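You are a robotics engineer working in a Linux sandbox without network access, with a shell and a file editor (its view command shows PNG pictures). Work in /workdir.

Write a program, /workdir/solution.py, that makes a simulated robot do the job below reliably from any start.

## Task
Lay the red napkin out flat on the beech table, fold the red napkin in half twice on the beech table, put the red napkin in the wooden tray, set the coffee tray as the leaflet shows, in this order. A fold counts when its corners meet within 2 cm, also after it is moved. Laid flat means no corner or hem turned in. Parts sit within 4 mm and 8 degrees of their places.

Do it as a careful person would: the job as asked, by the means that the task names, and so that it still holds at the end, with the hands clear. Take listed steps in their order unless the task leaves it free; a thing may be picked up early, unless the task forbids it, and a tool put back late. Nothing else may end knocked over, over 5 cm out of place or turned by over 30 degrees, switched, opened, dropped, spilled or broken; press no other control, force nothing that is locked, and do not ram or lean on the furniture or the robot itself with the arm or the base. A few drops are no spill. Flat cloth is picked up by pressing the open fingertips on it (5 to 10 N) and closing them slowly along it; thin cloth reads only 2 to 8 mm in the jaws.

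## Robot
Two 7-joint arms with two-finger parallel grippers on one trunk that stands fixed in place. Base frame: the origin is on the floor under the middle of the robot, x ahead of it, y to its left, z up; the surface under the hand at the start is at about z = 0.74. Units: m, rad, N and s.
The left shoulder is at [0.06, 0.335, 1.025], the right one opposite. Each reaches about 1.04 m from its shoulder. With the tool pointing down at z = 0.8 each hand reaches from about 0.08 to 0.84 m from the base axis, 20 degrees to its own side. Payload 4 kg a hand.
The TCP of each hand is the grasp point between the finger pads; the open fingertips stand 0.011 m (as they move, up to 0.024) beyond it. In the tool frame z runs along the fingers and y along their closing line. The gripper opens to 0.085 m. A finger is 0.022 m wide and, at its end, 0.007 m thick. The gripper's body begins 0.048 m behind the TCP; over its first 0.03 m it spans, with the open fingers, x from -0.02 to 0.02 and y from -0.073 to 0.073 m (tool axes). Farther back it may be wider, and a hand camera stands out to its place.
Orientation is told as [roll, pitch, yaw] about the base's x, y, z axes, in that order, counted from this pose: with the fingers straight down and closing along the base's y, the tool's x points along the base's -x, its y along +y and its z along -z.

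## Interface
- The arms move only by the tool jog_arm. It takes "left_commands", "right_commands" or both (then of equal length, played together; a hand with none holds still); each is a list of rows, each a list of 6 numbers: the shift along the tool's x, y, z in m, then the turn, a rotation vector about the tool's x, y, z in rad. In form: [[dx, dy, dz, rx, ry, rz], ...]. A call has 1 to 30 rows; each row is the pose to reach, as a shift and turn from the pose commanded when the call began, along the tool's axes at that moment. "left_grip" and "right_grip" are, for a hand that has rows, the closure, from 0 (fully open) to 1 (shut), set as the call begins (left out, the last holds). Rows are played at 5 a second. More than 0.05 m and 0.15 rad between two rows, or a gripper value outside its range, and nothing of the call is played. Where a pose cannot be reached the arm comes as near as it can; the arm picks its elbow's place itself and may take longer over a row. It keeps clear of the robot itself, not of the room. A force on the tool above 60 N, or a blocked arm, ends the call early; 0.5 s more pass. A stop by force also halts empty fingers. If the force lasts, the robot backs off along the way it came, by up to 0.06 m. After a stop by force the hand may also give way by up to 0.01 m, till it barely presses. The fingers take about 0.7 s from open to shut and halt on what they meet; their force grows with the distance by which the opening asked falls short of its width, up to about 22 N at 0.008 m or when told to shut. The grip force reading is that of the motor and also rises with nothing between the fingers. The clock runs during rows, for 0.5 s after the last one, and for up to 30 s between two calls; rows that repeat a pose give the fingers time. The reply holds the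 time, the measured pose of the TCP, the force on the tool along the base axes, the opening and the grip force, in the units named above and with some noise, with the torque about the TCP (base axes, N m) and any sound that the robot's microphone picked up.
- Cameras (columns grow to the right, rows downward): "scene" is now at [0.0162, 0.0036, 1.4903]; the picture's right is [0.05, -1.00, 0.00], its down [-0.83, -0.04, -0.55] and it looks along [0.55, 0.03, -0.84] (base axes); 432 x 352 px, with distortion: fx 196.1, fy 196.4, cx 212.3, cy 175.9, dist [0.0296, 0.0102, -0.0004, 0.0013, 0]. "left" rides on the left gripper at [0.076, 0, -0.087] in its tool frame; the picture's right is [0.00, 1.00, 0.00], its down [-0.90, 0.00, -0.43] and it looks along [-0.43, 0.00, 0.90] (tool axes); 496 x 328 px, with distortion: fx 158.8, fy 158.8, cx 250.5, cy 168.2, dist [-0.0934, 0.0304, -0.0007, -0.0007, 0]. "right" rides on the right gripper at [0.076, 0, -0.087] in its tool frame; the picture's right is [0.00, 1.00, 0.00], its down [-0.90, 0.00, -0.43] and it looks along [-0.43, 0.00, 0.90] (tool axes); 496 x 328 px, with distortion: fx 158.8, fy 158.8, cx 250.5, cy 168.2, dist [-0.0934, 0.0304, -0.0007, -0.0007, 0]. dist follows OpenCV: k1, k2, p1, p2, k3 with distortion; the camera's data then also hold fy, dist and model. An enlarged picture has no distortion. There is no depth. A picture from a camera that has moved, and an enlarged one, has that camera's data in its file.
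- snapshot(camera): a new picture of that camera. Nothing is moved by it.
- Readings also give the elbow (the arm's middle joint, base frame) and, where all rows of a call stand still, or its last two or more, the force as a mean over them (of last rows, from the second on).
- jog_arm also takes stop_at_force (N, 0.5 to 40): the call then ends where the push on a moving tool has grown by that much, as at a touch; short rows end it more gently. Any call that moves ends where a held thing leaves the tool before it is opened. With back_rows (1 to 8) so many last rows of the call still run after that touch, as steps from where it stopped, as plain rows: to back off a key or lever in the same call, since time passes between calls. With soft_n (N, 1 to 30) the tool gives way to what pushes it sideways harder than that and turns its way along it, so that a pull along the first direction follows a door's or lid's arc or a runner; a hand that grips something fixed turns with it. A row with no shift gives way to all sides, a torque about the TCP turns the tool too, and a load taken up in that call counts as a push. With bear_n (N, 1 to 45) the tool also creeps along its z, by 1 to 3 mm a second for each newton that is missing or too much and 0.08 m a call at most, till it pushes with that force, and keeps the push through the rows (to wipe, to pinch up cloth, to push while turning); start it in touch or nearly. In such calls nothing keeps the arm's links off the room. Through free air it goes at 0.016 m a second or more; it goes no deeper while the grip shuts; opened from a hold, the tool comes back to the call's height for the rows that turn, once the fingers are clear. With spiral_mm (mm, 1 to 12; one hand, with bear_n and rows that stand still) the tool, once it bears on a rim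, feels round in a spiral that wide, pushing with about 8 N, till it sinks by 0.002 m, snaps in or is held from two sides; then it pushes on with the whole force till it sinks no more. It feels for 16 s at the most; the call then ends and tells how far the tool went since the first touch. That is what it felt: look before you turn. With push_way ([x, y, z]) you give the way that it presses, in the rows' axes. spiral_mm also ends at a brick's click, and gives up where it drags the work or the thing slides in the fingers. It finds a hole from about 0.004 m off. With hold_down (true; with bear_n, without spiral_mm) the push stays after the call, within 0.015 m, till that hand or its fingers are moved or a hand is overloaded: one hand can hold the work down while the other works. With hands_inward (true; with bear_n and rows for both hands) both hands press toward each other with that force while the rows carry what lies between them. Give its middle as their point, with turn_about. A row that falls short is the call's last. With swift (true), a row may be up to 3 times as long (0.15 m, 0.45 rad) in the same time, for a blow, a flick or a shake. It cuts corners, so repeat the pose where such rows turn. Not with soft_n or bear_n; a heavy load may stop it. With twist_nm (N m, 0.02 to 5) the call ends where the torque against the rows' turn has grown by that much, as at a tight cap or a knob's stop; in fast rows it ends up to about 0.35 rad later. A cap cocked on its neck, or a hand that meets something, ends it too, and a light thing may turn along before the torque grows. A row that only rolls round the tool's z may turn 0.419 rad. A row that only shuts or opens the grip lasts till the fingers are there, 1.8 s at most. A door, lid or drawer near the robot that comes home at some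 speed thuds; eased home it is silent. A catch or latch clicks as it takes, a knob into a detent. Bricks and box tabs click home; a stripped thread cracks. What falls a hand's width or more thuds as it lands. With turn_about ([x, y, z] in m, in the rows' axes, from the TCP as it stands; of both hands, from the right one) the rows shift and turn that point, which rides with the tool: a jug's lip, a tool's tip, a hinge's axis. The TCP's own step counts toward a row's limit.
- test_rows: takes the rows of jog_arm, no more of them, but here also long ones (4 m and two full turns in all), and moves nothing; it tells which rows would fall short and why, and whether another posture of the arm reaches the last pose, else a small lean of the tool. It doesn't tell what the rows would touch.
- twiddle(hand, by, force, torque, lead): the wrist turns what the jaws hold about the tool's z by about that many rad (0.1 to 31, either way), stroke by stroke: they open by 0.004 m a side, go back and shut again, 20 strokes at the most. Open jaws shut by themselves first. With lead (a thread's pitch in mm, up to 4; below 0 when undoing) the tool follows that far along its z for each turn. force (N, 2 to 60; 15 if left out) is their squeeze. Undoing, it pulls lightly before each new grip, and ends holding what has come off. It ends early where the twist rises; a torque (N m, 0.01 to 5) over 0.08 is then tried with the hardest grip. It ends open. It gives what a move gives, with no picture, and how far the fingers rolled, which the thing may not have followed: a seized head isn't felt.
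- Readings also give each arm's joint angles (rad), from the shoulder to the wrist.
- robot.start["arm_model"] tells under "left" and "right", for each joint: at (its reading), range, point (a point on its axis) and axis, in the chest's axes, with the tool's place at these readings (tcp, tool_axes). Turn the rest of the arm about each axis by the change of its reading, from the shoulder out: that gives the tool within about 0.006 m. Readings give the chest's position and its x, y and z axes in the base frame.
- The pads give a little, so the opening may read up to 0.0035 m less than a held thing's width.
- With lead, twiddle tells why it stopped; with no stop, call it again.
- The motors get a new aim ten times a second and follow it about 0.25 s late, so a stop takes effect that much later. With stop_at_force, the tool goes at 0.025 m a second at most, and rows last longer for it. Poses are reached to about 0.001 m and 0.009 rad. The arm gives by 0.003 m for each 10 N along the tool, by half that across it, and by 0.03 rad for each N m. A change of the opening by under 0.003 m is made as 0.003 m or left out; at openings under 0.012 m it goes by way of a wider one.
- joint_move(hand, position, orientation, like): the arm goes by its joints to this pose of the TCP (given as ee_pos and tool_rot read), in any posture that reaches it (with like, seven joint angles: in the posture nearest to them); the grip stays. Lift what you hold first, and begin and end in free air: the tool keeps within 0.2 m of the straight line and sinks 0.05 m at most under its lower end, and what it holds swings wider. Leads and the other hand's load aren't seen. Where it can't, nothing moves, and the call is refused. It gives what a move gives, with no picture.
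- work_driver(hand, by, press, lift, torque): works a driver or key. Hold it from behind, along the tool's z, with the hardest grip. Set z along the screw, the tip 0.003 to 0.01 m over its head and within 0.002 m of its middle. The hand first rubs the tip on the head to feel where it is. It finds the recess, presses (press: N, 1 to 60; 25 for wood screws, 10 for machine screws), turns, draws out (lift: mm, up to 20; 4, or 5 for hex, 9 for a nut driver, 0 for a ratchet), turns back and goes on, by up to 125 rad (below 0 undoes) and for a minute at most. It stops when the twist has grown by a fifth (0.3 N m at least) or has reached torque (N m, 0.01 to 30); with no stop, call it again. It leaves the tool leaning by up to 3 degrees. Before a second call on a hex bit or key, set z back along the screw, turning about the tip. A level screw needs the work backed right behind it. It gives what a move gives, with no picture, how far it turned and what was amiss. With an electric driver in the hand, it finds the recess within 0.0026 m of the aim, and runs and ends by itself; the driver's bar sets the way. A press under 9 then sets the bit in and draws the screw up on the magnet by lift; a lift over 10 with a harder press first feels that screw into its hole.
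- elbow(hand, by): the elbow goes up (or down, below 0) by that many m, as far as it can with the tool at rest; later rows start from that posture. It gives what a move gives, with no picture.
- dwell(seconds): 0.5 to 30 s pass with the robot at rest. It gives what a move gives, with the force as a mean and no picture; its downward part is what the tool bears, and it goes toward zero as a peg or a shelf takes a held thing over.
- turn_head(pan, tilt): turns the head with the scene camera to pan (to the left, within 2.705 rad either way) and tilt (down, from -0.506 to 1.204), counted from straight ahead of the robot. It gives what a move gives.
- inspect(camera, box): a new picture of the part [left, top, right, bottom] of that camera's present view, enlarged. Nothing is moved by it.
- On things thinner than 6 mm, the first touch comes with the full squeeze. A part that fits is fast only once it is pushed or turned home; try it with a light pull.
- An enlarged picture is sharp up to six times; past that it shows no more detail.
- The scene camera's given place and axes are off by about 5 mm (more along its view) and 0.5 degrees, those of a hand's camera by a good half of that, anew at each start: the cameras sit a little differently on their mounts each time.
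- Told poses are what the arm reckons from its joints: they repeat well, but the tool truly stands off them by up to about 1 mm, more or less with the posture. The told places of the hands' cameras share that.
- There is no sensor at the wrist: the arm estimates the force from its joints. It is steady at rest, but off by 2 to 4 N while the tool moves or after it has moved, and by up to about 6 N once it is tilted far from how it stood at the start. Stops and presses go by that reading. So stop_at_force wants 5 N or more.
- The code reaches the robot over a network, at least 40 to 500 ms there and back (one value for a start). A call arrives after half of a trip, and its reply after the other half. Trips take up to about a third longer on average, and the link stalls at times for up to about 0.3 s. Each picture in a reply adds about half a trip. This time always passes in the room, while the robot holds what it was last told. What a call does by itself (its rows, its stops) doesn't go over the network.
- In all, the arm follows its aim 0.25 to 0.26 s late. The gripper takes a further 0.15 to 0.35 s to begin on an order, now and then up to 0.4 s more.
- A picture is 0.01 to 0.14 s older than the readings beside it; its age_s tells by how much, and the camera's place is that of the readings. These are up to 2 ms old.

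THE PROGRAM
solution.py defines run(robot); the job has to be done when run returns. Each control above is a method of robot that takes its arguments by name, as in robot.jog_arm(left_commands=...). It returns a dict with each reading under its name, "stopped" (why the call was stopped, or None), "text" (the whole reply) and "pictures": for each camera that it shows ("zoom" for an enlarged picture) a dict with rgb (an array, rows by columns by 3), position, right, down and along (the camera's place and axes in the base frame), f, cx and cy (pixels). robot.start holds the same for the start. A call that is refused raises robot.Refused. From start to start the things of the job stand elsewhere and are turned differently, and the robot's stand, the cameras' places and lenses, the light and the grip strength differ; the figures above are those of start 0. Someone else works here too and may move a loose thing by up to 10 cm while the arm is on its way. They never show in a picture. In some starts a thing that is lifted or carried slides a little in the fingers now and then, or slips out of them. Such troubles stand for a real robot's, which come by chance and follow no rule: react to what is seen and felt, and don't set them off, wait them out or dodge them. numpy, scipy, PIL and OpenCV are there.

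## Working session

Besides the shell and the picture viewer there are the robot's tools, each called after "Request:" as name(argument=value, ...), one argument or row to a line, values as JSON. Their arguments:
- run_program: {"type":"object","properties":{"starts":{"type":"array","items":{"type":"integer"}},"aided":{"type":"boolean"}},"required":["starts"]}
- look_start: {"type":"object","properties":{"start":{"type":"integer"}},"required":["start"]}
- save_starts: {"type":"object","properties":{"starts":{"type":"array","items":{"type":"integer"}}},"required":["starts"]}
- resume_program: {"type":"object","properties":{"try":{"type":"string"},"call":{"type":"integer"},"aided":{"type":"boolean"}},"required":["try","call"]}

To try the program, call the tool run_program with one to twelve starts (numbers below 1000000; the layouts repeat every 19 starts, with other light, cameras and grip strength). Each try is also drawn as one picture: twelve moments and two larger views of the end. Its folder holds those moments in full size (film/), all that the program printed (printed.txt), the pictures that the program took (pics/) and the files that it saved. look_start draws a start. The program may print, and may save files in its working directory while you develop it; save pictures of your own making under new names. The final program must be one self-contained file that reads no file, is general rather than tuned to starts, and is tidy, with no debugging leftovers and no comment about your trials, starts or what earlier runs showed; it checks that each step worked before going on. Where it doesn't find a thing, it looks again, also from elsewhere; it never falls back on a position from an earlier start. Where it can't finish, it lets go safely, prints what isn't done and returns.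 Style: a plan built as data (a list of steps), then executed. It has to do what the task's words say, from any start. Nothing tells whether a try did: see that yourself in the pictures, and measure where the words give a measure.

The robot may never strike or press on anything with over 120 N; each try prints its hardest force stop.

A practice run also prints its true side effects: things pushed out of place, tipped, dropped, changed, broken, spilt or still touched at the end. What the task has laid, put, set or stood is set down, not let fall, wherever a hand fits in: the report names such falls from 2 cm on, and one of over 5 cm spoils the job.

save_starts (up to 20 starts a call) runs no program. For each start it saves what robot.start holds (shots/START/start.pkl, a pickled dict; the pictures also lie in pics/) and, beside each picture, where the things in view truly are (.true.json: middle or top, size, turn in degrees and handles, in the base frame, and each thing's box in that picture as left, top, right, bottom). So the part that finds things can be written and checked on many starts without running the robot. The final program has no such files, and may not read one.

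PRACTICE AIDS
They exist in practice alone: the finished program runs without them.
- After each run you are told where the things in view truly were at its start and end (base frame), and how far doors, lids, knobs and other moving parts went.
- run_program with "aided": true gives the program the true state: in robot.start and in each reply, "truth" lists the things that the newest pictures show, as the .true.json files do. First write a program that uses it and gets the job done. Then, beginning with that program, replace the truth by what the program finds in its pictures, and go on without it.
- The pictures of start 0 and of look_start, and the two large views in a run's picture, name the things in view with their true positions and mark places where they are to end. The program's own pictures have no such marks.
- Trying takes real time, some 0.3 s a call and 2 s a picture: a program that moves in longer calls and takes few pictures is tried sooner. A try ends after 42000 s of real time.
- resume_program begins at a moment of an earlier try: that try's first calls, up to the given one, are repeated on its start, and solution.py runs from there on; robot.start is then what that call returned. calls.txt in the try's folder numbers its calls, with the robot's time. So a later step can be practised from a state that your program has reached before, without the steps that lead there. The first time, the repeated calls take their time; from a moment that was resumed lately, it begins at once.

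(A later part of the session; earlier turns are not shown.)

```bash
cd /workdir; ls; ls src dev; wc -l src/*.py; cat src/10_core.py
```

```text
__pycache__
dev
pics
runs
shots
solution.py
src
start0
dev:
base.py
cal.pkl
cal.py
cyc.py
draw.py
e2.py
e3.py
e4.py
e5.py
e6.py
e7.py
e8body.py
ik.py
k.py
k2.py
m.py
mk.sh
mock.py
mont.py
show.sh
t.py
tops.py
tp.py
tp2.py
tp3.py
v.sh
vis.py
wrap.py

src:
10_core.py
20_room.py
30_clothvis.py
35_job.py
40_flatten.py
50_partvis.py
  292 src/10_core.py
  127 src/20_room.py
  120 src/30_clothvis.py
  100 src/35_job.py
  253 src/40_flatten.py
  237 src/50_partvis.py
 1129 total
"""Flatten, fold and put away the napkin, then set the coffee tray as its leaflet shows."""
import copy
import itertools

import cv2
import numpy as np
from scipy import ndimage
from scipy.optimize import least_squares
from scipy.spatial.transform import Rotation

HANDS = ("left", "right")
SIDE = {"left": 1.0, "right": -1.0}
TABLE_Z = 0.74
FULL_GAP = 0.085
WRIST_BACK = 0.31        # from the TCP to the wrist's bend
WRIST_NEAREST = 0.262    # the elbow folds no further than this wrist-to-shoulder distance
POSTURE = {"left": [-0.04, 0.6, -0.75, 1.34, 0.4, 1.36, 2.44],
           "right": [-0.34, 0.58, -1.0, 1.48, 0.49, 1.35, 2.44]}
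FINGERS_DOWN = np.diag([-1.0, 1.0, -1.0])


class StepFailed(Exception):
    """A step that could not be brought off."""


# ---------------------------------------------------------------- geometry

def unit(angle):
    return np.array([np.cos(angle), np.sin(angle)])


def heading(v):
    return float(np.arctan2(v[1], v[0]))


def length(v):
    return np.linalg.norm(v, axis=-1)


def direction(v):
    return np.asarray(v, float) / length(v)


def turned(v, angle):
    c, s = np.cos(angle), np.sin(angle)
    return np.asarray(v, float) @ np.array([[c, s], [-s, c]])


def wrap(angle, period=2 * np.pi):
    return (angle + period / 2) % period - period / 2


def at_height(xy, z):
    xy = np.asarray(xy, float)
    return np.concatenate([xy, np.broadcast_to(z, xy.shape[:-1])[..., None]], axis=-1)


def pose(xy, z, yaw, pitch=0.0, roll=0.0):
    """A tool pose. The yaw is not wrapped: it also tells which way the wrist is wound."""
    return np.array([xy[0], xy[1], z, roll, pitch, yaw], float)


def axes_of(tool):
    return Rotation.from_euler("xyz", tool[3:]).as_matrix() @ FINGERS_DOWN


def pose_from(position, axes, near_yaw):
    angles = Rotation.from_matrix(axes @ FINGERS_DOWN).as_euler("xyz")
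    return np.array([*position, *angles[:2], near_yaw + wrap(angles[2] - near_yaw)])


def shifted(tool, dz=0.0, xy=(0.0, 0.0)):
    return tool + np.array([xy[0], xy[1], dz, 0, 0, 0])


def fingertip(gap):
    """How far the fingertips stand beyond the TCP at this opening."""
    return float(np.interp(gap, [0, 0.03, 0.05, 0.07, FULL_GAP], [0.0245, 0.0235, 0.0215, 0.0165, 0.011]))


def wrist_reach(hand, tool):
    """Distance from the shoulder to the wrist."""
    wrist = tool[:3] - WRIST_BACK * axes_of(tool)[:, 2]
    return float(length(wrist - [0.06, 0.335 * SIDE[hand], 1.025]))


def yaw_allowed(hand, xy, yaw):
    """Whether the last joint stays clear of its ends with the tool at this place and yaw."""
    bearing = np.arctan2(SIDE[hand] * xy[1] - 0.335, xy[0] - 0.06)
    return 0.3 < SIDE[hand] * yaw - max(1.1 * bearing, -0.9) < 5.2


def leaned_into_reach(hand, tool):
    """The pose, pitched about the jaws' closing line as little as the arm's reach asks for."""
    def fault(candidate):
        reach = wrist_reach(hand, candidate)
        return max(WRIST_NEAREST - reach, reach - 0.70, 0.0)
    options = [tool + np.array([0, 0, 0, 0, lean, 0]) for lean in sorted(np.linspace(-0.3, 0.3, 21), key=abs)]
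    return min(options, key=fault)


# ---------------------------------------------------------------- pictures

class Picture:
    """A camera picture and its projection."""

    def __init__(self, data):
        self.rgb = data["rgb"]
        self.position = np.array(data["position"], float)
        self.axes = np.array([data["right"], data["down"], data["along"]], float)
        self.focal = np.array([data["f"], data.get("fy", data["f"])], float)
        self.centre = np.array([data["cx"], data["cy"]], float)
        self.dist = data.get("dist")

    def corrected(self, error):
        """The picture with its camera shifted and turned by this much, along the camera's own axes."""
        picture = copy.copy(self)
        picture.position = self.position + error[:3] @ self.axes
        picture.axes = Rotation.from_rotvec(error[3:]).as_matrix().T @ self.axes
        return picture

    def project(self, points):
        local = (np.asarray(points, float) - self.position) @ self.axes.T
        depth = np.maximum(local[..., 2], 1e-3)
        x, y = local[..., 0] / depth, local[..., 1] / depth
        if self.dist is not None:
            k1, k2, p1, p2, k3 = self.dist
            r = x * x + y * y
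            gain = 1 + r * (k1 + r * (k2 + r * k3))
            x, y = (x * gain + 2 * p1 * x * y + p2 * (r + 2 * x * x),
                    y * gain + p1 * (r + 2 * y * y) + 2 * p2 * x * y)
        return np.stack([x, y], axis=-1) * self.focal + self.centre

    def holds(self, pixels):
        rows, columns = self.rgb.shape[:2]
        return np.all((pixels >= 0) & (pixels <= [columns - 1, rows - 1]), axis=-1)


def sample(image, pixels):
    """The image, interpolated at an array of (column, row) places."""
    flat = np.asarray(pixels, np.float32).reshape(-1, 2)
    grid = np.concatenate([flat, np.zeros((-len(flat) % 1024, 2), np.float32)]).reshape(-1, 1024, 2)
    values = cv2.remap(image, grid, None, cv2.INTER_LINEAR, borderMode=cv2.BORDER_REPLICATE)
    return values.reshape(-1, *image.shape[2:])[:len(flat)].reshape(np.shape(pixels)[:-1] + image.shape[2:])


class TopView:
    """A picture redrawn as a map of a level plane: x runs up it and y to its left."""

    def __init__(self, picture, low, high, step=0.001, z=TABLE_Z + 0.002):
        self.high, self.step = np.array(high, float), step
        rows, columns = np.round((self.high - low) / step).astype(int)
        self.xy = self.place(np.stack(np.meshgrid(np.arange(columns), np.arange(rows)), axis=-1))
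        pixels = picture.project(at_height(self.xy, z))
        self.seen = picture.holds(pixels)
        self.rgb = cv2.GaussianBlur(sample(picture.rgb, pixels).astype(np.float32), (0, 0), 0.7) + 4
        self.red = np.log(self.rgb[..., 0] / self.rgb[..., 1])
        self.yellow = np.log(self.rgb[..., 1] / self.rgb[..., 2])

    def place(self, pixels):
        return self.high - np.asarray(pixels, float)[..., ::-1] * self.step

    def pixel(self, xy):
        return ((self.high - xy) / self.step)[..., ::-1]

    def at(self, image, xy):
        return sample(image.astype(np.float32), self.pixel(xy))


def correlation(a, b):
    a, b = np.ravel(a) - np.mean(a), np.ravel(b) - np.mean(b)
    return float(a @ b / (length(a) * length(b) + 1e-9))


# ---------------------------------------------------------------- the robot

class Rig:
    """The arms and cameras, worked by absolute poses in the base frame."""

    def __init__(self, robot):
        self.robot = robot
        self.reply = robot.start
        self.aim = {hand: pose((0, 0), 0, 0) for hand in HANDS}
        self.resync()
        self.lens = {}
        self.camera_error = {name: np.zeros(6) for name in (*HANDS, "scene")}

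    def resync(self):
        for hand in HANDS:
            angles = self.reply[hand + "_joint angles"]
            bearing = np.arctan2(SIDE[hand] * self.reply[hand + "_ee_pos"][1] - 0.335,
                                 self.reply[hand + "_ee_pos"][0] - 0.06)
            self.aim[hand][5] = SIDE[hand] * (2.9 + 1.1 * bearing - angles[6])
            self.aim[hand] = self.measured(hand)

    def measured(self, hand):
        tool = np.array(list(self.reply[hand + "_ee_pos"]) + list(self.reply[hand + "_tool_rot"]), float)
        tool[5] = self.aim[hand][5] + wrap(tool[5] - self.aim[hand][5])
        return tool

    def gap(self, hand):
        return self.reply[hand + "_finger_gap"]

    def force(self, hand):
        return np.array(self.reply[hand + "_contact_force"])

    def move(self, paths, gaps=None, speed=0.22, spin=0.7, rest=0, **options):
        """Lead each hand through its waypoints, in step with the other. Tells whether all rows ran."""
        paths = {hand: np.atleast_2d(path) for hand, path in paths.items()}
        rows = {hand: [self.aim[hand]] for hand in paths}
        for leg in range(len(next(iter(paths.values())))):
            steps = {hand: paths[hand][leg] - rows[hand][-1] for hand in paths}
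            seconds = max(max(length(d[:3]) / speed, length(d[3:]) / spin) for d in steps.values())
            count = max(1, int(np.ceil(5 * seconds - 1e-6)))
            for hand in paths:
                rows[hand] += [rows[hand][-1] + steps[hand] * (i + 1) / count for i in range(count)]
        rows = {hand: np.array(r[1:] + r[-1:] * rest) for hand, r in rows.items()}
        if speed > 0.24 or spin > 0.72:
            options["swift"] = True
        while len(next(iter(rows.values()))):
            count = min(self._rows_that_fit(hand, r) for hand, r in rows.items())
            if not self._play({hand: r[:count] for hand, r in rows.items()}, gaps or {}, options):
                return False
            rows, gaps = {hand: r[count:] for hand, r in rows.items()}, None
        return True

    def _rows_that_fit(self, hand, rows):
        too_far = np.flatnonzero(length(rows[:30, 3:] - self.aim[hand][3:]) > 3.0)
        return too_far[0] if len(too_far) else min(30, len(rows))

    def _play(self, rows, gaps, options):
        call = dict(options)
        for hand, tools in rows.items():
            origin, frame = self.aim[hand][:3], axes_of(self.aim[hand])
            call[hand + "_commands"] = [
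                [*map(float, (tool[:3] - origin) @ frame),
                 *map(float, Rotation.from_matrix(frame.T @ axes_of(tool)).as_rotvec())] for tool in tools]
            if hand in gaps:
                call[hand + "_grip"] = float(np.clip(1 - gaps[hand] / FULL_GAP, 0, 1))
        self.reply = self.robot.jog_arm(**call)
        cut_short = bool(self.reply["stopped"]) or "out of reach" in self.reply["text"]
        for hand, tools in rows.items():
            self.aim[hand] = tools[-1].copy()
            off = self.measured(hand) - self.aim[hand]
            if cut_short or "bear_n" in options or length(off[:3]) > 0.004 or length(off[3:]) > 0.03:
                self.aim[hand] = self.measured(hand)
        return not cut_short

    def dash(self, paths, gaps=None):
        """A quick move of empty hands through free air."""
        return self.move(paths, gaps, speed=0.5, spin=2.0, rest=1)

    def stay(self, hands, gap=None, rows=1, **options):
        """Stand still, to work the fingers or to press."""
        gaps = None if gap is None else dict.fromkeys(hands, gap)
        return self.move({hand: self.aim[hand] for hand in hands}, gaps, rest=rows - 1, **options)

    def wound_up(self, hand):
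        """Whether the arm has strayed into a posture that leaves its joints little room."""
        angles = self.reply[hand + "_joint angles"]
        return angles[1] < 0 or angles[5] < 0 or np.abs(angles)[[0, 2, 4]].max() > 2.2

    def repose(self, hand, tool):
        """Go by the joints into the arm's usual posture."""
        self.reply = self.robot.joint_move(hand=hand, position=[float(v) for v in tool[:3]],
                                           orientation=[float(wrap(v)) for v in tool[3:]], like=POSTURE[hand])
        self.resync()

    def snapshot(self, camera):
        picture = Picture(self.robot.snapshot(camera=camera)["pictures"][camera]).corrected(self.camera_error[camera])
        self.lens[camera] = picture, self._mount(camera)
        return picture

    def _mount(self, camera):
        tool = self.measured(camera) if camera in HANDS else np.zeros(6)
        return tool[:3], axes_of(tool)

    def enlarge(self, camera, points):
        """An enlarged picture that holds these points."""
        if camera not in self.lens:
            self.snapshot(camera)
        lens, (origin_then, axes_then) = self.lens[camera]
        origin, axes = self._mount(camera)
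        pixels = lens.project(origin_then + (points - origin) @ axes @ axes_then.T)
        size = np.array(lens.rgb.shape[1::-1])
        low = np.clip(np.floor(pixels.min(axis=0)) - 2, 0, size - 20)
        high = np.clip(np.ceil(pixels.max(axis=0)) + 2, low + 20, size)
        reply = self.robot.inspect(camera=camera, box=[int(v) for v in (*low, *high)])
        return Picture(reply["pictures"]["zoom"]).corrected(self.camera_error[camera])

    def level_head(self):
        self.reply = self.robot.turn_head(pan=0.0, tilt=1.0)
```

```bash
cd /workdir; cat src/20_room.py; cat src/35_job.py
```

```text
# ---------------------------------------------------------------- seeing the table

class Box:
    """A rectangle on the table. Its yaw is the heading of its first side."""

    def __init__(self, centre, yaw, size):
        self.centre, self.yaw, self.size = np.array(centre, float), float(yaw), np.array(size, float)

    def place(self, local):
        return self.centre + turned(local, self.yaw)

    def local(self, xy):
        return turned(xy - self.centre, -self.yaw)

    def corners(self):
        return self.place(self.size / 2 * [(1, 1), (-1, 1), (-1, -1), (1, -1)])

    def outside_by(self, xy):
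        return np.max(np.abs(self.local(xy)) - self.size / 2, axis=-1)


def best_box(view, feature, size, yaws, front_only=False):
    """The rectangle of this size in which the feature most exceeds that of its surround, and by how much."""
    reach = int((length(size) / 2 + 0.03) / view.step)
    offsets = -np.moveaxis(np.mgrid[-reach:reach + 1, -reach:reach + 1], 0, -1) * view.step
    found = []
    for yaw in yaws:
        shape = Box((0, 0), yaw, size)
        outside = shape.outside_by(offsets)
        inner = np.clip(0.5 - outside / view.step, 0, 1) * (1 + 2 * (outside > -0.02))
        outer = np.clip(0.5 + outside / view.step, 0, 1) * (outside < 0.02)
        if front_only:
            outer *= shape.local(offsets)[..., 1] < 0
        kernel = inner / inner.sum() - outer / outer.sum()
        response = cv2.filter2D(feature.astype(np.float32), -1, kernel.astype(np.float32),
                                borderType=cv2.BORDER_CONSTANT)
        _, score, _, pixel = cv2.minMaxLoc(response)
        found.append((score, Box(view.place(pixel), yaw, size)))
    return max(found, key=lambda option: option[0])


def first_fall(places, profile, by):
    """The first of the places at which the profile has dropped by so much within three steps."""
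    return float(places[3 + np.argmax(np.append(profile[:-4] - profile[3:-1], np.inf) > by)])


def tones(view, wood):
    """How much redder, yellower and lighter than the bare wood each place is."""
    return [channel - np.median(channel[wood & view.seen])
            for channel in (view.red, view.yellow, np.log(view.rgb[..., 1]))]


# For each thing: the size and the height of its outline, and its colour as a function of the tones.
OUTLINES = {
    "crockery tray": ((0.27, 0.19), 0.006, lambda red, yellow, light: (-red - 0.2) / 0.15 * (light < 0.3)),
    "wooden tray": ((0.245, 0.245), 0.018,
                    lambda red, yellow, light: (red - 0.3 * np.clip(light, -0.5, 0.5) - 0.04) / 0.2 * (yellow > -0.05)),
    "leaflet": ((0.42, 0.02), 0.005, lambda red, yellow, light: (-yellow - 0.08) / 0.1 * np.clip(light / 0.2, 0, 1)),
    "coffee tray": ((0.25, 0.15), 0.007,
                    lambda red, yellow, light: np.maximum((yellow - 0.03) / 0.2, (light - 0.3) / 0.15)),
}


class Room:
    """Where the table's edges, the three trays and the leaflet are."""

    def __init__(self, picture):
        low, high = (0.1, -0.8), (0.9, 0.72)
        view = TopView(picture, low, high, 0.004, TABLE_Z)
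        x, y = view.xy[..., 0], view.xy[..., 1]
        middle = (x > 0.28) & (x < 0.62) & (np.abs(y) < 0.55)
        _, yellow, light = tones(view, middle)
        near, aside = x[:, 0] < 0.33, y[0] > 0.4
        self.front = first_fall(x[near, 0], np.median(light[near][:, np.abs(y[0]) < 0.5], axis=1), 0.22) + 0.006
        tint = np.median(yellow[(x[:, 0] > 0.4) & (x[:, 0] < 0.9)][:, aside], axis=0)
        self.left = first_fall(y[0, aside][::-1], tint[::-1], 0.12) - 0.004
        self.things = {}
        for name, (_, height, _) in OUTLINES.items():
            view = TopView(picture, low, high, 0.004, TABLE_Z + height)
            if not self._find(name, view, middle, np.radians(np.arange(-134, -45, 2))):
                raise StepFailed(f"the {name} is not to be seen")

    def _find(self, name, view, wood, yaws):
        size, _, colour = OUTLINES[name]
        free = view.seen & self.on_table(view.xy, -0.02) & (self.clearance(view.xy, but=name) > -0.005)
        if name == "leaflet":
            free &= (view.xy[..., 0] > self.front + 0.2) & (np.abs(view.xy[..., 1]) < 0.5)
        elif "leaflet" in self.things:
            free &= view.xy[..., 0] < self.back(view.xy[..., 1])
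        feature = np.clip(colour(*tones(view, wood)), 0, 1) * free
        score, box = best_box(view, feature, np.array(size), yaws, front_only=name == "leaflet")
        if score > 0.25:
            self.things[name] = Box(box.place((0, 0.09)), box.yaw, (0.42, 0.2)) if name == "leaflet" else box
        return score > 0.25

    def find_again(self, name, picture):
        """Bring a tray's place up to date from a nearer picture. Tells whether it shows there."""
        box = self.things[name]
        view = TopView(picture, box.centre - 0.3, box.centre + 0.3, 0.0025, TABLE_Z + OUTLINES[name][1])
        wood = self.on_table(view.xy) & (self.clearance(view.xy) > 0.01)
        return self._find(name, view, wood, box.yaw + np.radians(np.arange(-30, 31, 1.5)))

    def shift(self, offset):
        self.front, self.left = self.front + offset[0], self.left + offset[1]
        for box in self.things.values():
            box.centre += offset

    def on_table(self, xy, margin=0.0):
        return (xy[..., 0] > self.front + margin) & (xy[..., 1] < self.left - margin)

    def clearance(self, xy, but=None):
        """How far these points are from the trays and the leaflet."""
        return np.min([np.ones(np.shape(xy)[:-1])]
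                      + [box.outside_by(xy) for name, box in self.things.items() if name != but], axis=0)

    def free_sides(self):
        """The least and the greatest y of the free strip between the trays."""
        return (max(self.things[name].corners()[:, 1].max() for name in ("coffee tray", "crockery tray")),
                self.things["wooden tray"].corners()[:, 1].min())

    def back(self, y):
        """The x of the leaflet's foot line at this y."""
        leaflet = self.things["leaflet"]
        foot = leaflet.place((0, -0.1))
        return foot[0] + (y - foot[1]) / np.tan(leaflet.yaw)


# ---------------------------------------------------------------- getting ready, and the wooden tray

HOVER_Z = 0.87
RIM_MIDDLE = 0.1165      # from the wooden tray's centre
STRIP_WIDTH = 0.50       # the free strip wanted for spreading the napkin


class Job:
    """The robot and what it knows of the table."""

    def __init__(self, robot):
        self.rig = Rig(robot)
        self.room = None
        self.tray_home = None
        self.parts = {}

    def park(self, right_y, left_y):
        """Raise both hands and take them to the sides of the scene camera's view."""
        rig, paths = self.rig, {}
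        for hand, y in (("left", left_y), ("right", right_y)):
            tool = rig.aim[hand]
            paths[hand] = [pose(tool[:2], max(tool[2], 0.92), tool[5]), pose((0.42, y), 1.02, SIDE[hand] * np.pi / 2)]
        rig.dash(paths)
        for hand in HANDS:
            if rig.wound_up(hand):
                rig.repose(hand, shifted(rig.aim[hand], 0.04))

    def park_beside_strip(self):
        right, left = self.room.free_sides()
        self.park(right - 0.06, left + 0.06)


def survey(job):
    """Bring the arms into their usual posture and find the things on the table."""
    rig = job.rig
    for hand in HANDS:
        if np.abs(np.subtract(rig.reply[hand + "_joint angles"], POSTURE[hand])).max() > 1.5:
            rig.repose(hand, pose((0.45, 0.27 * SIDE[hand]), 1.05, 0.0))
    rig.level_head()
    rig.dash({"left": pose((0.42, 0.40), 1.08, np.pi / 2), "right": pose((0.42, -0.45), 1.08, -np.pi / 2)})
    scene = rig.snapshot("scene")
    job.room = room = Room(scene)
    from_afar = room.things["wooden tray"]
    near = look_at_wooden_tray(job)
    offset = near.centre - from_afar.centre
    if length(offset) < 0.035:
        room.things["wooden tray"] = from_afar
        room.shift(offset)
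        rig.camera_error["scene"][:3] = scene.axes @ at_height(offset, 0.0)
    room.things["wooden tray"] = near


def look_at_wooden_tray(job):
    for height in (1.06, 1.11):
        job.rig.dash({"left": pose(job.room.things["wooden tray"].centre + (0, 0.06), height, np.pi / 2)})
        if job.room.find_again("wooden tray", job.rig.snapshot("left")):
            return job.room.things["wooden tray"]
    raise StepFailed("the wooden tray is not to be seen")


def slide_wooden_tray(job, goal):
    """Take the tray by the middle of its left rim and slide it till its centre is at the goal."""
    rig, room = job.rig, job.room
    for _ in range(5):
        tray = room.things["wooden tray"]
        if length(goal - tray.centre) < 0.012:
            return
        outward = np.pi / 2 + wrap(tray.yaw, np.pi / 2)
        grip = pose(tray.centre + RIM_MIDDLE * unit(outward), 0.776, outward + np.pi / 2)
        rig.dash({"left": shifted(grip, 0.25)}, {"left": 0.05})
        if not room.find_again("wooden tray", rig.snapshot("left")):
            look_at_wooden_tray(job)
        if length(room.things["wooden tray"].centre - tray.centre) > 0.012:
            continue
        rig.move({"left": [shifted(grip, 0.04), grip]})
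        rig.stay(["left"], gap=0.0)
        if 0.002 < rig.gap("left") < 0.02:
            rig.move({"left": shifted(grip, xy=goal - tray.centre)}, speed=0.15, rest=1)
            room.things["wooden tray"] = Box(tray.centre + rig.aim["left"][:2] - grip[:2], tray.yaw, tray.size)
        rig.stay(["left"], gap=0.04)
        rig.move({"left": shifted(rig.aim["left"], 0.08)})
        look_at_wooden_tray(job)
    raise StepFailed("the wooden tray would not slide")


def make_room(job):
    """Slide the wooden tray aside, as far as spreading the napkin needs."""
    room = job.room
    tray = room.things["wooden tray"]
    job.tray_home = tray.centre.copy()
    right, left = room.free_sides()
    way = min(STRIP_WIDTH - (left - right), room.left - 0.01 - tray.corners()[:, 1].max())
    if way > 0.03:
        slide_wooden_tray(job, tray.centre + (0, way))


def return_wooden_tray(job):
    slide_wooden_tray(job, job.tray_home)
```

```bash
cd /workdir; cat src/50_partvis.py
```

```text
# ---------------------------------------------------------------- seeing the coffee things

FLOOR_Z = 0.744          # of the copper tray and of the crockery tray


def ramp(value, low, high):
    return np.clip((value - low) / (high - low), 0, 1)


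def ring_of_points(radius, z, count):
    """Points round a level circle about the origin, and the circle's direction at each."""
    angles = np.linspace(0, 2 * np.pi, count, endpoint=False)
    return at_height(radius * unit(angles).T, z), at_height(unit(angles + np.pi / 2).T, 0.0)


def line_of_points(first, last, count=8):
    return np.linspace(first, last, count), np.tile(direction(np.subtract(last, first)), (count, 1))


def joined(curves):
    return tuple(np.concatenate(part) for part in zip(*curves))


class View:
    """A picture prepared for matching: which way its edges run, whatever their contrast, and its tints."""

    def __init__(self, picture, blur=1.0):
        self.picture = picture
        image = cv2.GaussianBlur(np.log(picture.rgb.astype(np.float32) + 20), (0, 0), blur)
        down, right = np.gradient(image, axis=(0, 1))
        xx, yy, xy = (cv2.GaussianBlur((a * b).sum(axis=2), (0, 0), blur)
                      for a, b in ((right, right), (down, down), (right, down)))
        strength = 0.7 * (xx + yy) + 0.5 * cv2.GaussianBlur(xx + yy, (0, 0), 2.5 * blur) + (0.008 / blur) ** 2
        self.edges = (np.dstack([yy - xx, -2 * xy]) / strength[..., None]).astype(np.float32)
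        rgb = cv2.GaussianBlur(picture.rgb.astype(np.float32), (0, 0), 0.7) + 4
        red, yellow = np.log(rgb[..., 0] / rgb[..., 1]), np.log(rgb[..., 1] / rgb[..., 2])
        self.tints = {"white": ramp(np.abs(red) + np.abs(yellow), 0.42, 0.26) * ramp(rgb[..., 1], 50, 90),
                      "pink": ramp(np.abs(yellow), 0.25, 0.12) * ramp(red, -0.2, -0.08),
                      "brass": ramp(yellow, 0.45, 0.7) * ramp(red, 0.05, 0.2),
                      "lemon": ramp(yellow, 0.2, 0.45) * ramp(np.abs(red), 0.2, 0.12)}

    def edge_support(self, points, tangents):
        """For each point, up to about 1 if an edge runs through it along its tangent."""
        pixels = self.picture.project(points)
        x, y = np.moveaxis(self.picture.project(points + 0.001 * tangents) - pixels, -1, 0)
        edges = sample(self.edges, pixels)
        agreement = (edges[..., 0] * (x * x - y * y) + edges[..., 1] * 2 * x * y) / (x * x + y * y + 1e-9)
        return agreement * self.picture.holds(pixels)

    def blank(self, points):
        """Forget the edges of something known that lies within these points."""
        hull = cv2.convexHull(np.round(self.picture.project(points)).astype(np.int32))
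        cv2.fillConvexPoly(self.edges, hull, (0, 0))

    def tint(self, name, points):
        pixels = self.picture.project(points)
        return sample(self.tints[name], pixels) * self.picture.holds(pixels)


class Shape:
    """A round part, measured from the middle of its foot."""

    def __init__(self, radius, height, circles, tints=(), wall=None, marks=(), mark_tint=None, period=None, least=0.6):
        self.radius, self.height, self.wall, self.period, self.least = radius, height, wall, period, least
        self.circles = joined(ring_of_points(r, z, count) for r, z, count in circles)
        self.tints = [(name, ring_of_points(r, z, 10)[0]) for name, r, z in tints]
        self.marks = joined(line_of_points(*mark) for mark in marks)
        self.mark_tint = mark_tint

    def side_lines(self, eyes):
        """The wall's two outlines as seen from these places."""
        (r0, z0), (r1, z1) = self.wall
        heights = np.linspace(z0, z1, 8)
        radii = np.interp(heights, (z0, z1), (r0, r1))
        radius_at_eye = r0 + (r1 - r0) * (eyes[:, 2] - z0) / (z1 - z0)
        aside = np.arccos(np.clip(radius_at_eye / (length(eyes[:, :2]) + 1e-6), -1, 1))
        curves = []
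        for sense in (1, -1):
            outward = unit(np.arctan2(eyes[:, 1], eyes[:, 0]) + sense * aside).T[:, None]
            points = at_height(outward * radii[:, None], heights)
            curves.append((points, np.broadcast_to((points[:, -1:] - points[:, :1]) / (z1 - z0), points.shape)))
        return curves

    def match(self, feet, axes, views):
        """How well the pictures bear out each of these poses: by outline, weighed down where the tints differ."""
        total = 0
        for view in views:
            curves = [tuple(np.broadcast_to(part, (len(feet), *part.shape)) for part in self.circles)]
            if self.wall:
                curves += self.side_lines(((view.picture.position - feet)[:, None] @ axes)[:, 0])
            points, tangents = (np.concatenate(part, axis=1) @ np.swapaxes(axes, -1, -2) for part in zip(*curves))
            score = view.edge_support(feet[:, None] + points, tangents).mean(axis=1)
            for name, probes in self.tints:
                share = view.tint(name, feet[:, None] + probes @ np.swapaxes(axes, -1, -2)).mean(axis=1)
                score = score * ramp(share, -0.1, 0.5)
            total = total + score / len(views)
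        return total


SWEET = [(0.0095 * x, 0.0095 * y, 0.016) for x, y in ((1, 1), (-1, 1), (-1, -1), (1, -1), (1, 1))]
SHAPES = {
    "saucer": Shape(0.046, 0.020, [(0.0458, 0.0195, 40), (0.0444, 0.0198, 30), (0.0432, 0.019, 30), (0.020, 0.008, 16)],
                    [("white", 0.032, 0.011), ("white", 0.010, 0.006)]),
    "cup": Shape(0.0285, 0.055, [(0.0285, 0.055, 40), (0.026, 0.055, 30)], [("white", 0.018, 0.055)],
                 marks=[((0.033, y, 0.046), (0.042, y, 0.044)) for y in (0.003, -0.003)],
                 mark_tint=("white", (0.034, 0, 0.046), (0.043, 0, 0.044)), period=2 * np.pi),
    "tumbler": Shape(0.025, 0.072, [(0.024, 0.071, 40), (0.021, 0.001, 20)], wall=((0.0215, 0.008), (0.0245, 0.066)),
                     least=0.42),
    "dish": Shape(0.027, 0.027, [(0.0269, 0.027, 32), (0.0247, 0.027, 24)],
                  [("brass", 0.022, 0.026), ("pink", 0.005, 0.016)],
                  marks=list(zip(SWEET, SWEET[1:])), period=np.pi / 2),
    "lid": Shape(0.0275, 0.046, [(0.027, 0.0066, 40), (0.0064, 0.040, 12)],
                 [("brass", 0.020, 0.018), ("brass", 0.010, 0.026)]),
    "bottle": Shape(0.015, 0.080, [(0.015, 0.052, 24), (0.0076, 0.0775, 24)], [("lemon", 0.012, 0.056)],
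                    wall=((0.015, 0.012), (0.015, 0.048)),
                    marks=[((-0.007, -0.0155, z), (0.007, -0.0155, z)) for z in (0.027, 0.033)],
                    mark_tint=("white", (-0.007, -0.0155, 0.030), (0.007, -0.0155, 0.030)), period=2 * np.pi),
}


class Part:
    """Where one of the coffee things is: the middle of its foot, and its axes as a matrix's columns."""

    def __init__(self, name, foot, axes, score=0.0):
        self.name, self.shape = name, SHAPES[name]
        self.foot, self.axes, self.score = np.array(foot, float), axes, score

    @property
    def turn(self):
        return heading(self.axes[:, 0])

    @property
    def tilt(self):
        return float(np.arccos(min(self.axes[2, 2], 1.0)))

    def place(self, local):
        return self.foot + np.asarray(local) @ self.axes.T

    def bounds(self, margin):
        """Points that a picture has to hold to show the part with this margin."""
        return self.place(np.concatenate([ring_of_points(self.shape.radius + margin, z, 12)[0]
                                          for z in (0.0, self.shape.height)]))

    def best_of(self, twists, views, pivot=None):
        """The part after the best matching of these shifts and turns about the pivot, or about its top."""
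        turns = Rotation.from_rotvec(twists[:, 3:]).as_matrix()
        pivot = self.place((0, 0, 0.9 * self.shape.height)) if pivot is None else pivot
        feet, axes = pivot + twists[:, :3] + turns @ (self.foot - pivot), turns @ self.axes
        scores = self.shape.match(feet, axes, views)
        best = np.argmax(scores)
        return Part(self.name, feet[best], axes[best], float(scores[best]))

    def fitted(self, views, reach, free=2):
        """The pose near this one that matches best. Its first so many of x, y, z and two tilts may change."""
        scale = np.array([1, 1, 1, 25, 25, 0]) * np.eye(6)
        part = self.best_of(lattice(scale[:2] * 0.001, round(reach / 0.001)), views)
        for step in (0.001, 0.0005, 0.00025):
            for _ in range(12):
                before, part = part.score, part.best_of(lattice(scale[:free] * step, 1), views)
                if part.score < before + 1e-4:
                    break
        return part

    def with_marks_found(self, view):
        """The part turned about its axis to where its marks show, and how clearly they do."""
        shape = self.shape
        angles = np.radians(np.arange(-180, 180)) * shape.period / (2 * np.pi)
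        axes = self.axes @ Rotation.from_rotvec(angles[:, None] * [0, 0, 1]).as_matrix()
        points, tangents = (part @ np.swapaxes(axes, -1, -2) for part in shape.marks)
        scores = view.edge_support(self.foot + points, tangents).mean(axis=1)
        if shape.mark_tint:
            name, first, last = shape.mark_tint
            probes = self.foot + line_of_points(first, last)[0] @ np.swapaxes(axes, -1, -2)
            scores = scores * ramp(view.tint(name, probes).mean(axis=1), 0, 0.5)
        scores = ndimage.gaussian_filter1d(scores, 2, mode="wrap")
        return Part(self.name, self.foot, axes[np.argmax(scores)], self.score), float(scores.max())


def lattice(moves, reach):
    """All sums of the moves, each taken from -reach to reach times."""
    counts = np.array(list(itertools.product(range(-reach, reach + 1), repeat=len(moves))))
    return counts @ moves


def upright(turn):
    return Rotation.from_rotvec((0, 0, turn)).as_matrix()


def parts_in(view, feet, turn):
    """The parts that stand at any of these places. The plainest are found first and then left out of the search."""
    found = {}
    for name in ("saucer", "dish", "cup", "lid", "bottle", "tumbler"):
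        scores = SHAPES[name].match(feet, np.eye(3)[None], [view])
        part = Part(name, feet[np.argmax(scores)], upright(turn)).fitted([view], 0.002)
        if part.score > SHAPES[name].least:
            found[name] = part
            view.blank(part.bounds(0.002))
    return found


# For each part that stands on the copper tray: the middle of its ring, in the tray's axes, and the inner radius.
RINGS = {"saucer": ((-0.064, 0.0), 0.027), "tumbler": ((0.042, 0.036), 0.022),
         "dish": ((0.086, -0.024), 0.021), "bottle": ((0.016, -0.044), 0.016)}
TRAY_RIM = joined(line_of_points((sense * x0, sense * y0, FLOOR_Z), (sense * x1, sense * y1, FLOOR_Z), 9)
                  for sense in (1, -1) for inset in (0.001, 0.005)
                  for x0, y0, x1, y1 in ((-0.09, 0.075 - inset, 0.09, 0.075 - inset),
                                         (0.125 - inset, -0.04, 0.125 - inset, 0.04)))


def ring_in(picture, xy, radius, reach):
    """The middle of the ring near this place, found by its dark inner wall, or None."""
    step, margin = 0.0005, radius + 0.004
    view = TopView(picture, xy - margin - reach, xy + margin + reach, step, FLOOR_Z)
    dark = cv2.morphologyEx(np.log(view.rgb[..., :2].sum(axis=2)), cv2.MORPH_BLACKHAT, np.ones((9, 9), np.uint8))
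    half = int(margin / step)
    off = np.hypot(*np.mgrid[-half:half + 1, -half:half + 1]) * step - radius
    line, beside = (np.exp(-(off / width) ** 2) for width in (0.0008, 0.002))
    kernel = (line / line.sum() - beside / beside.sum()).astype(np.float32)
    response = cv2.matchTemplate(dark / (dark + 0.05) * view.seen, kernel, cv2.TM_CCORR)
    _, score, _, pixel = cv2.minMaxLoc(cv2.resize(response, None, fx=4, fy=4, interpolation=cv2.INTER_CUBIC))
    return view.place((np.array(pixel) + 0.5) / 4 - 0.5 + half) if score > 0.085 else None


def tray_in(view, tray, reach):
    """The pose within this reach of the copper tray's known one at which its rim shows best, and how well."""
    best = np.array([*tray.centre, tray.yaw])
    for step, count in ((0.004, round(reach / 0.004)), (0.002, 2), (0.0007, 2)):
        shifts = lattice(np.eye(2) * step, count)
        options = []
        for yaw in best[2] + 10 * step * np.arange(-min(count, 8), min(count, 8) + 1):
            points, tangents = (part @ upright(yaw).T for part in TRAY_RIM)
            scores = view.edge_support(at_height(best[:2] + shifts, 0.0)[:, None] + points, tangents).mean(axis=1)
            options.append((scores.max(), *(best[:2] + shifts[np.argmax(scores)]), yaw))
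        score, *best = max(options)
    return Box(best[:2], best[2], tray.size), score
```

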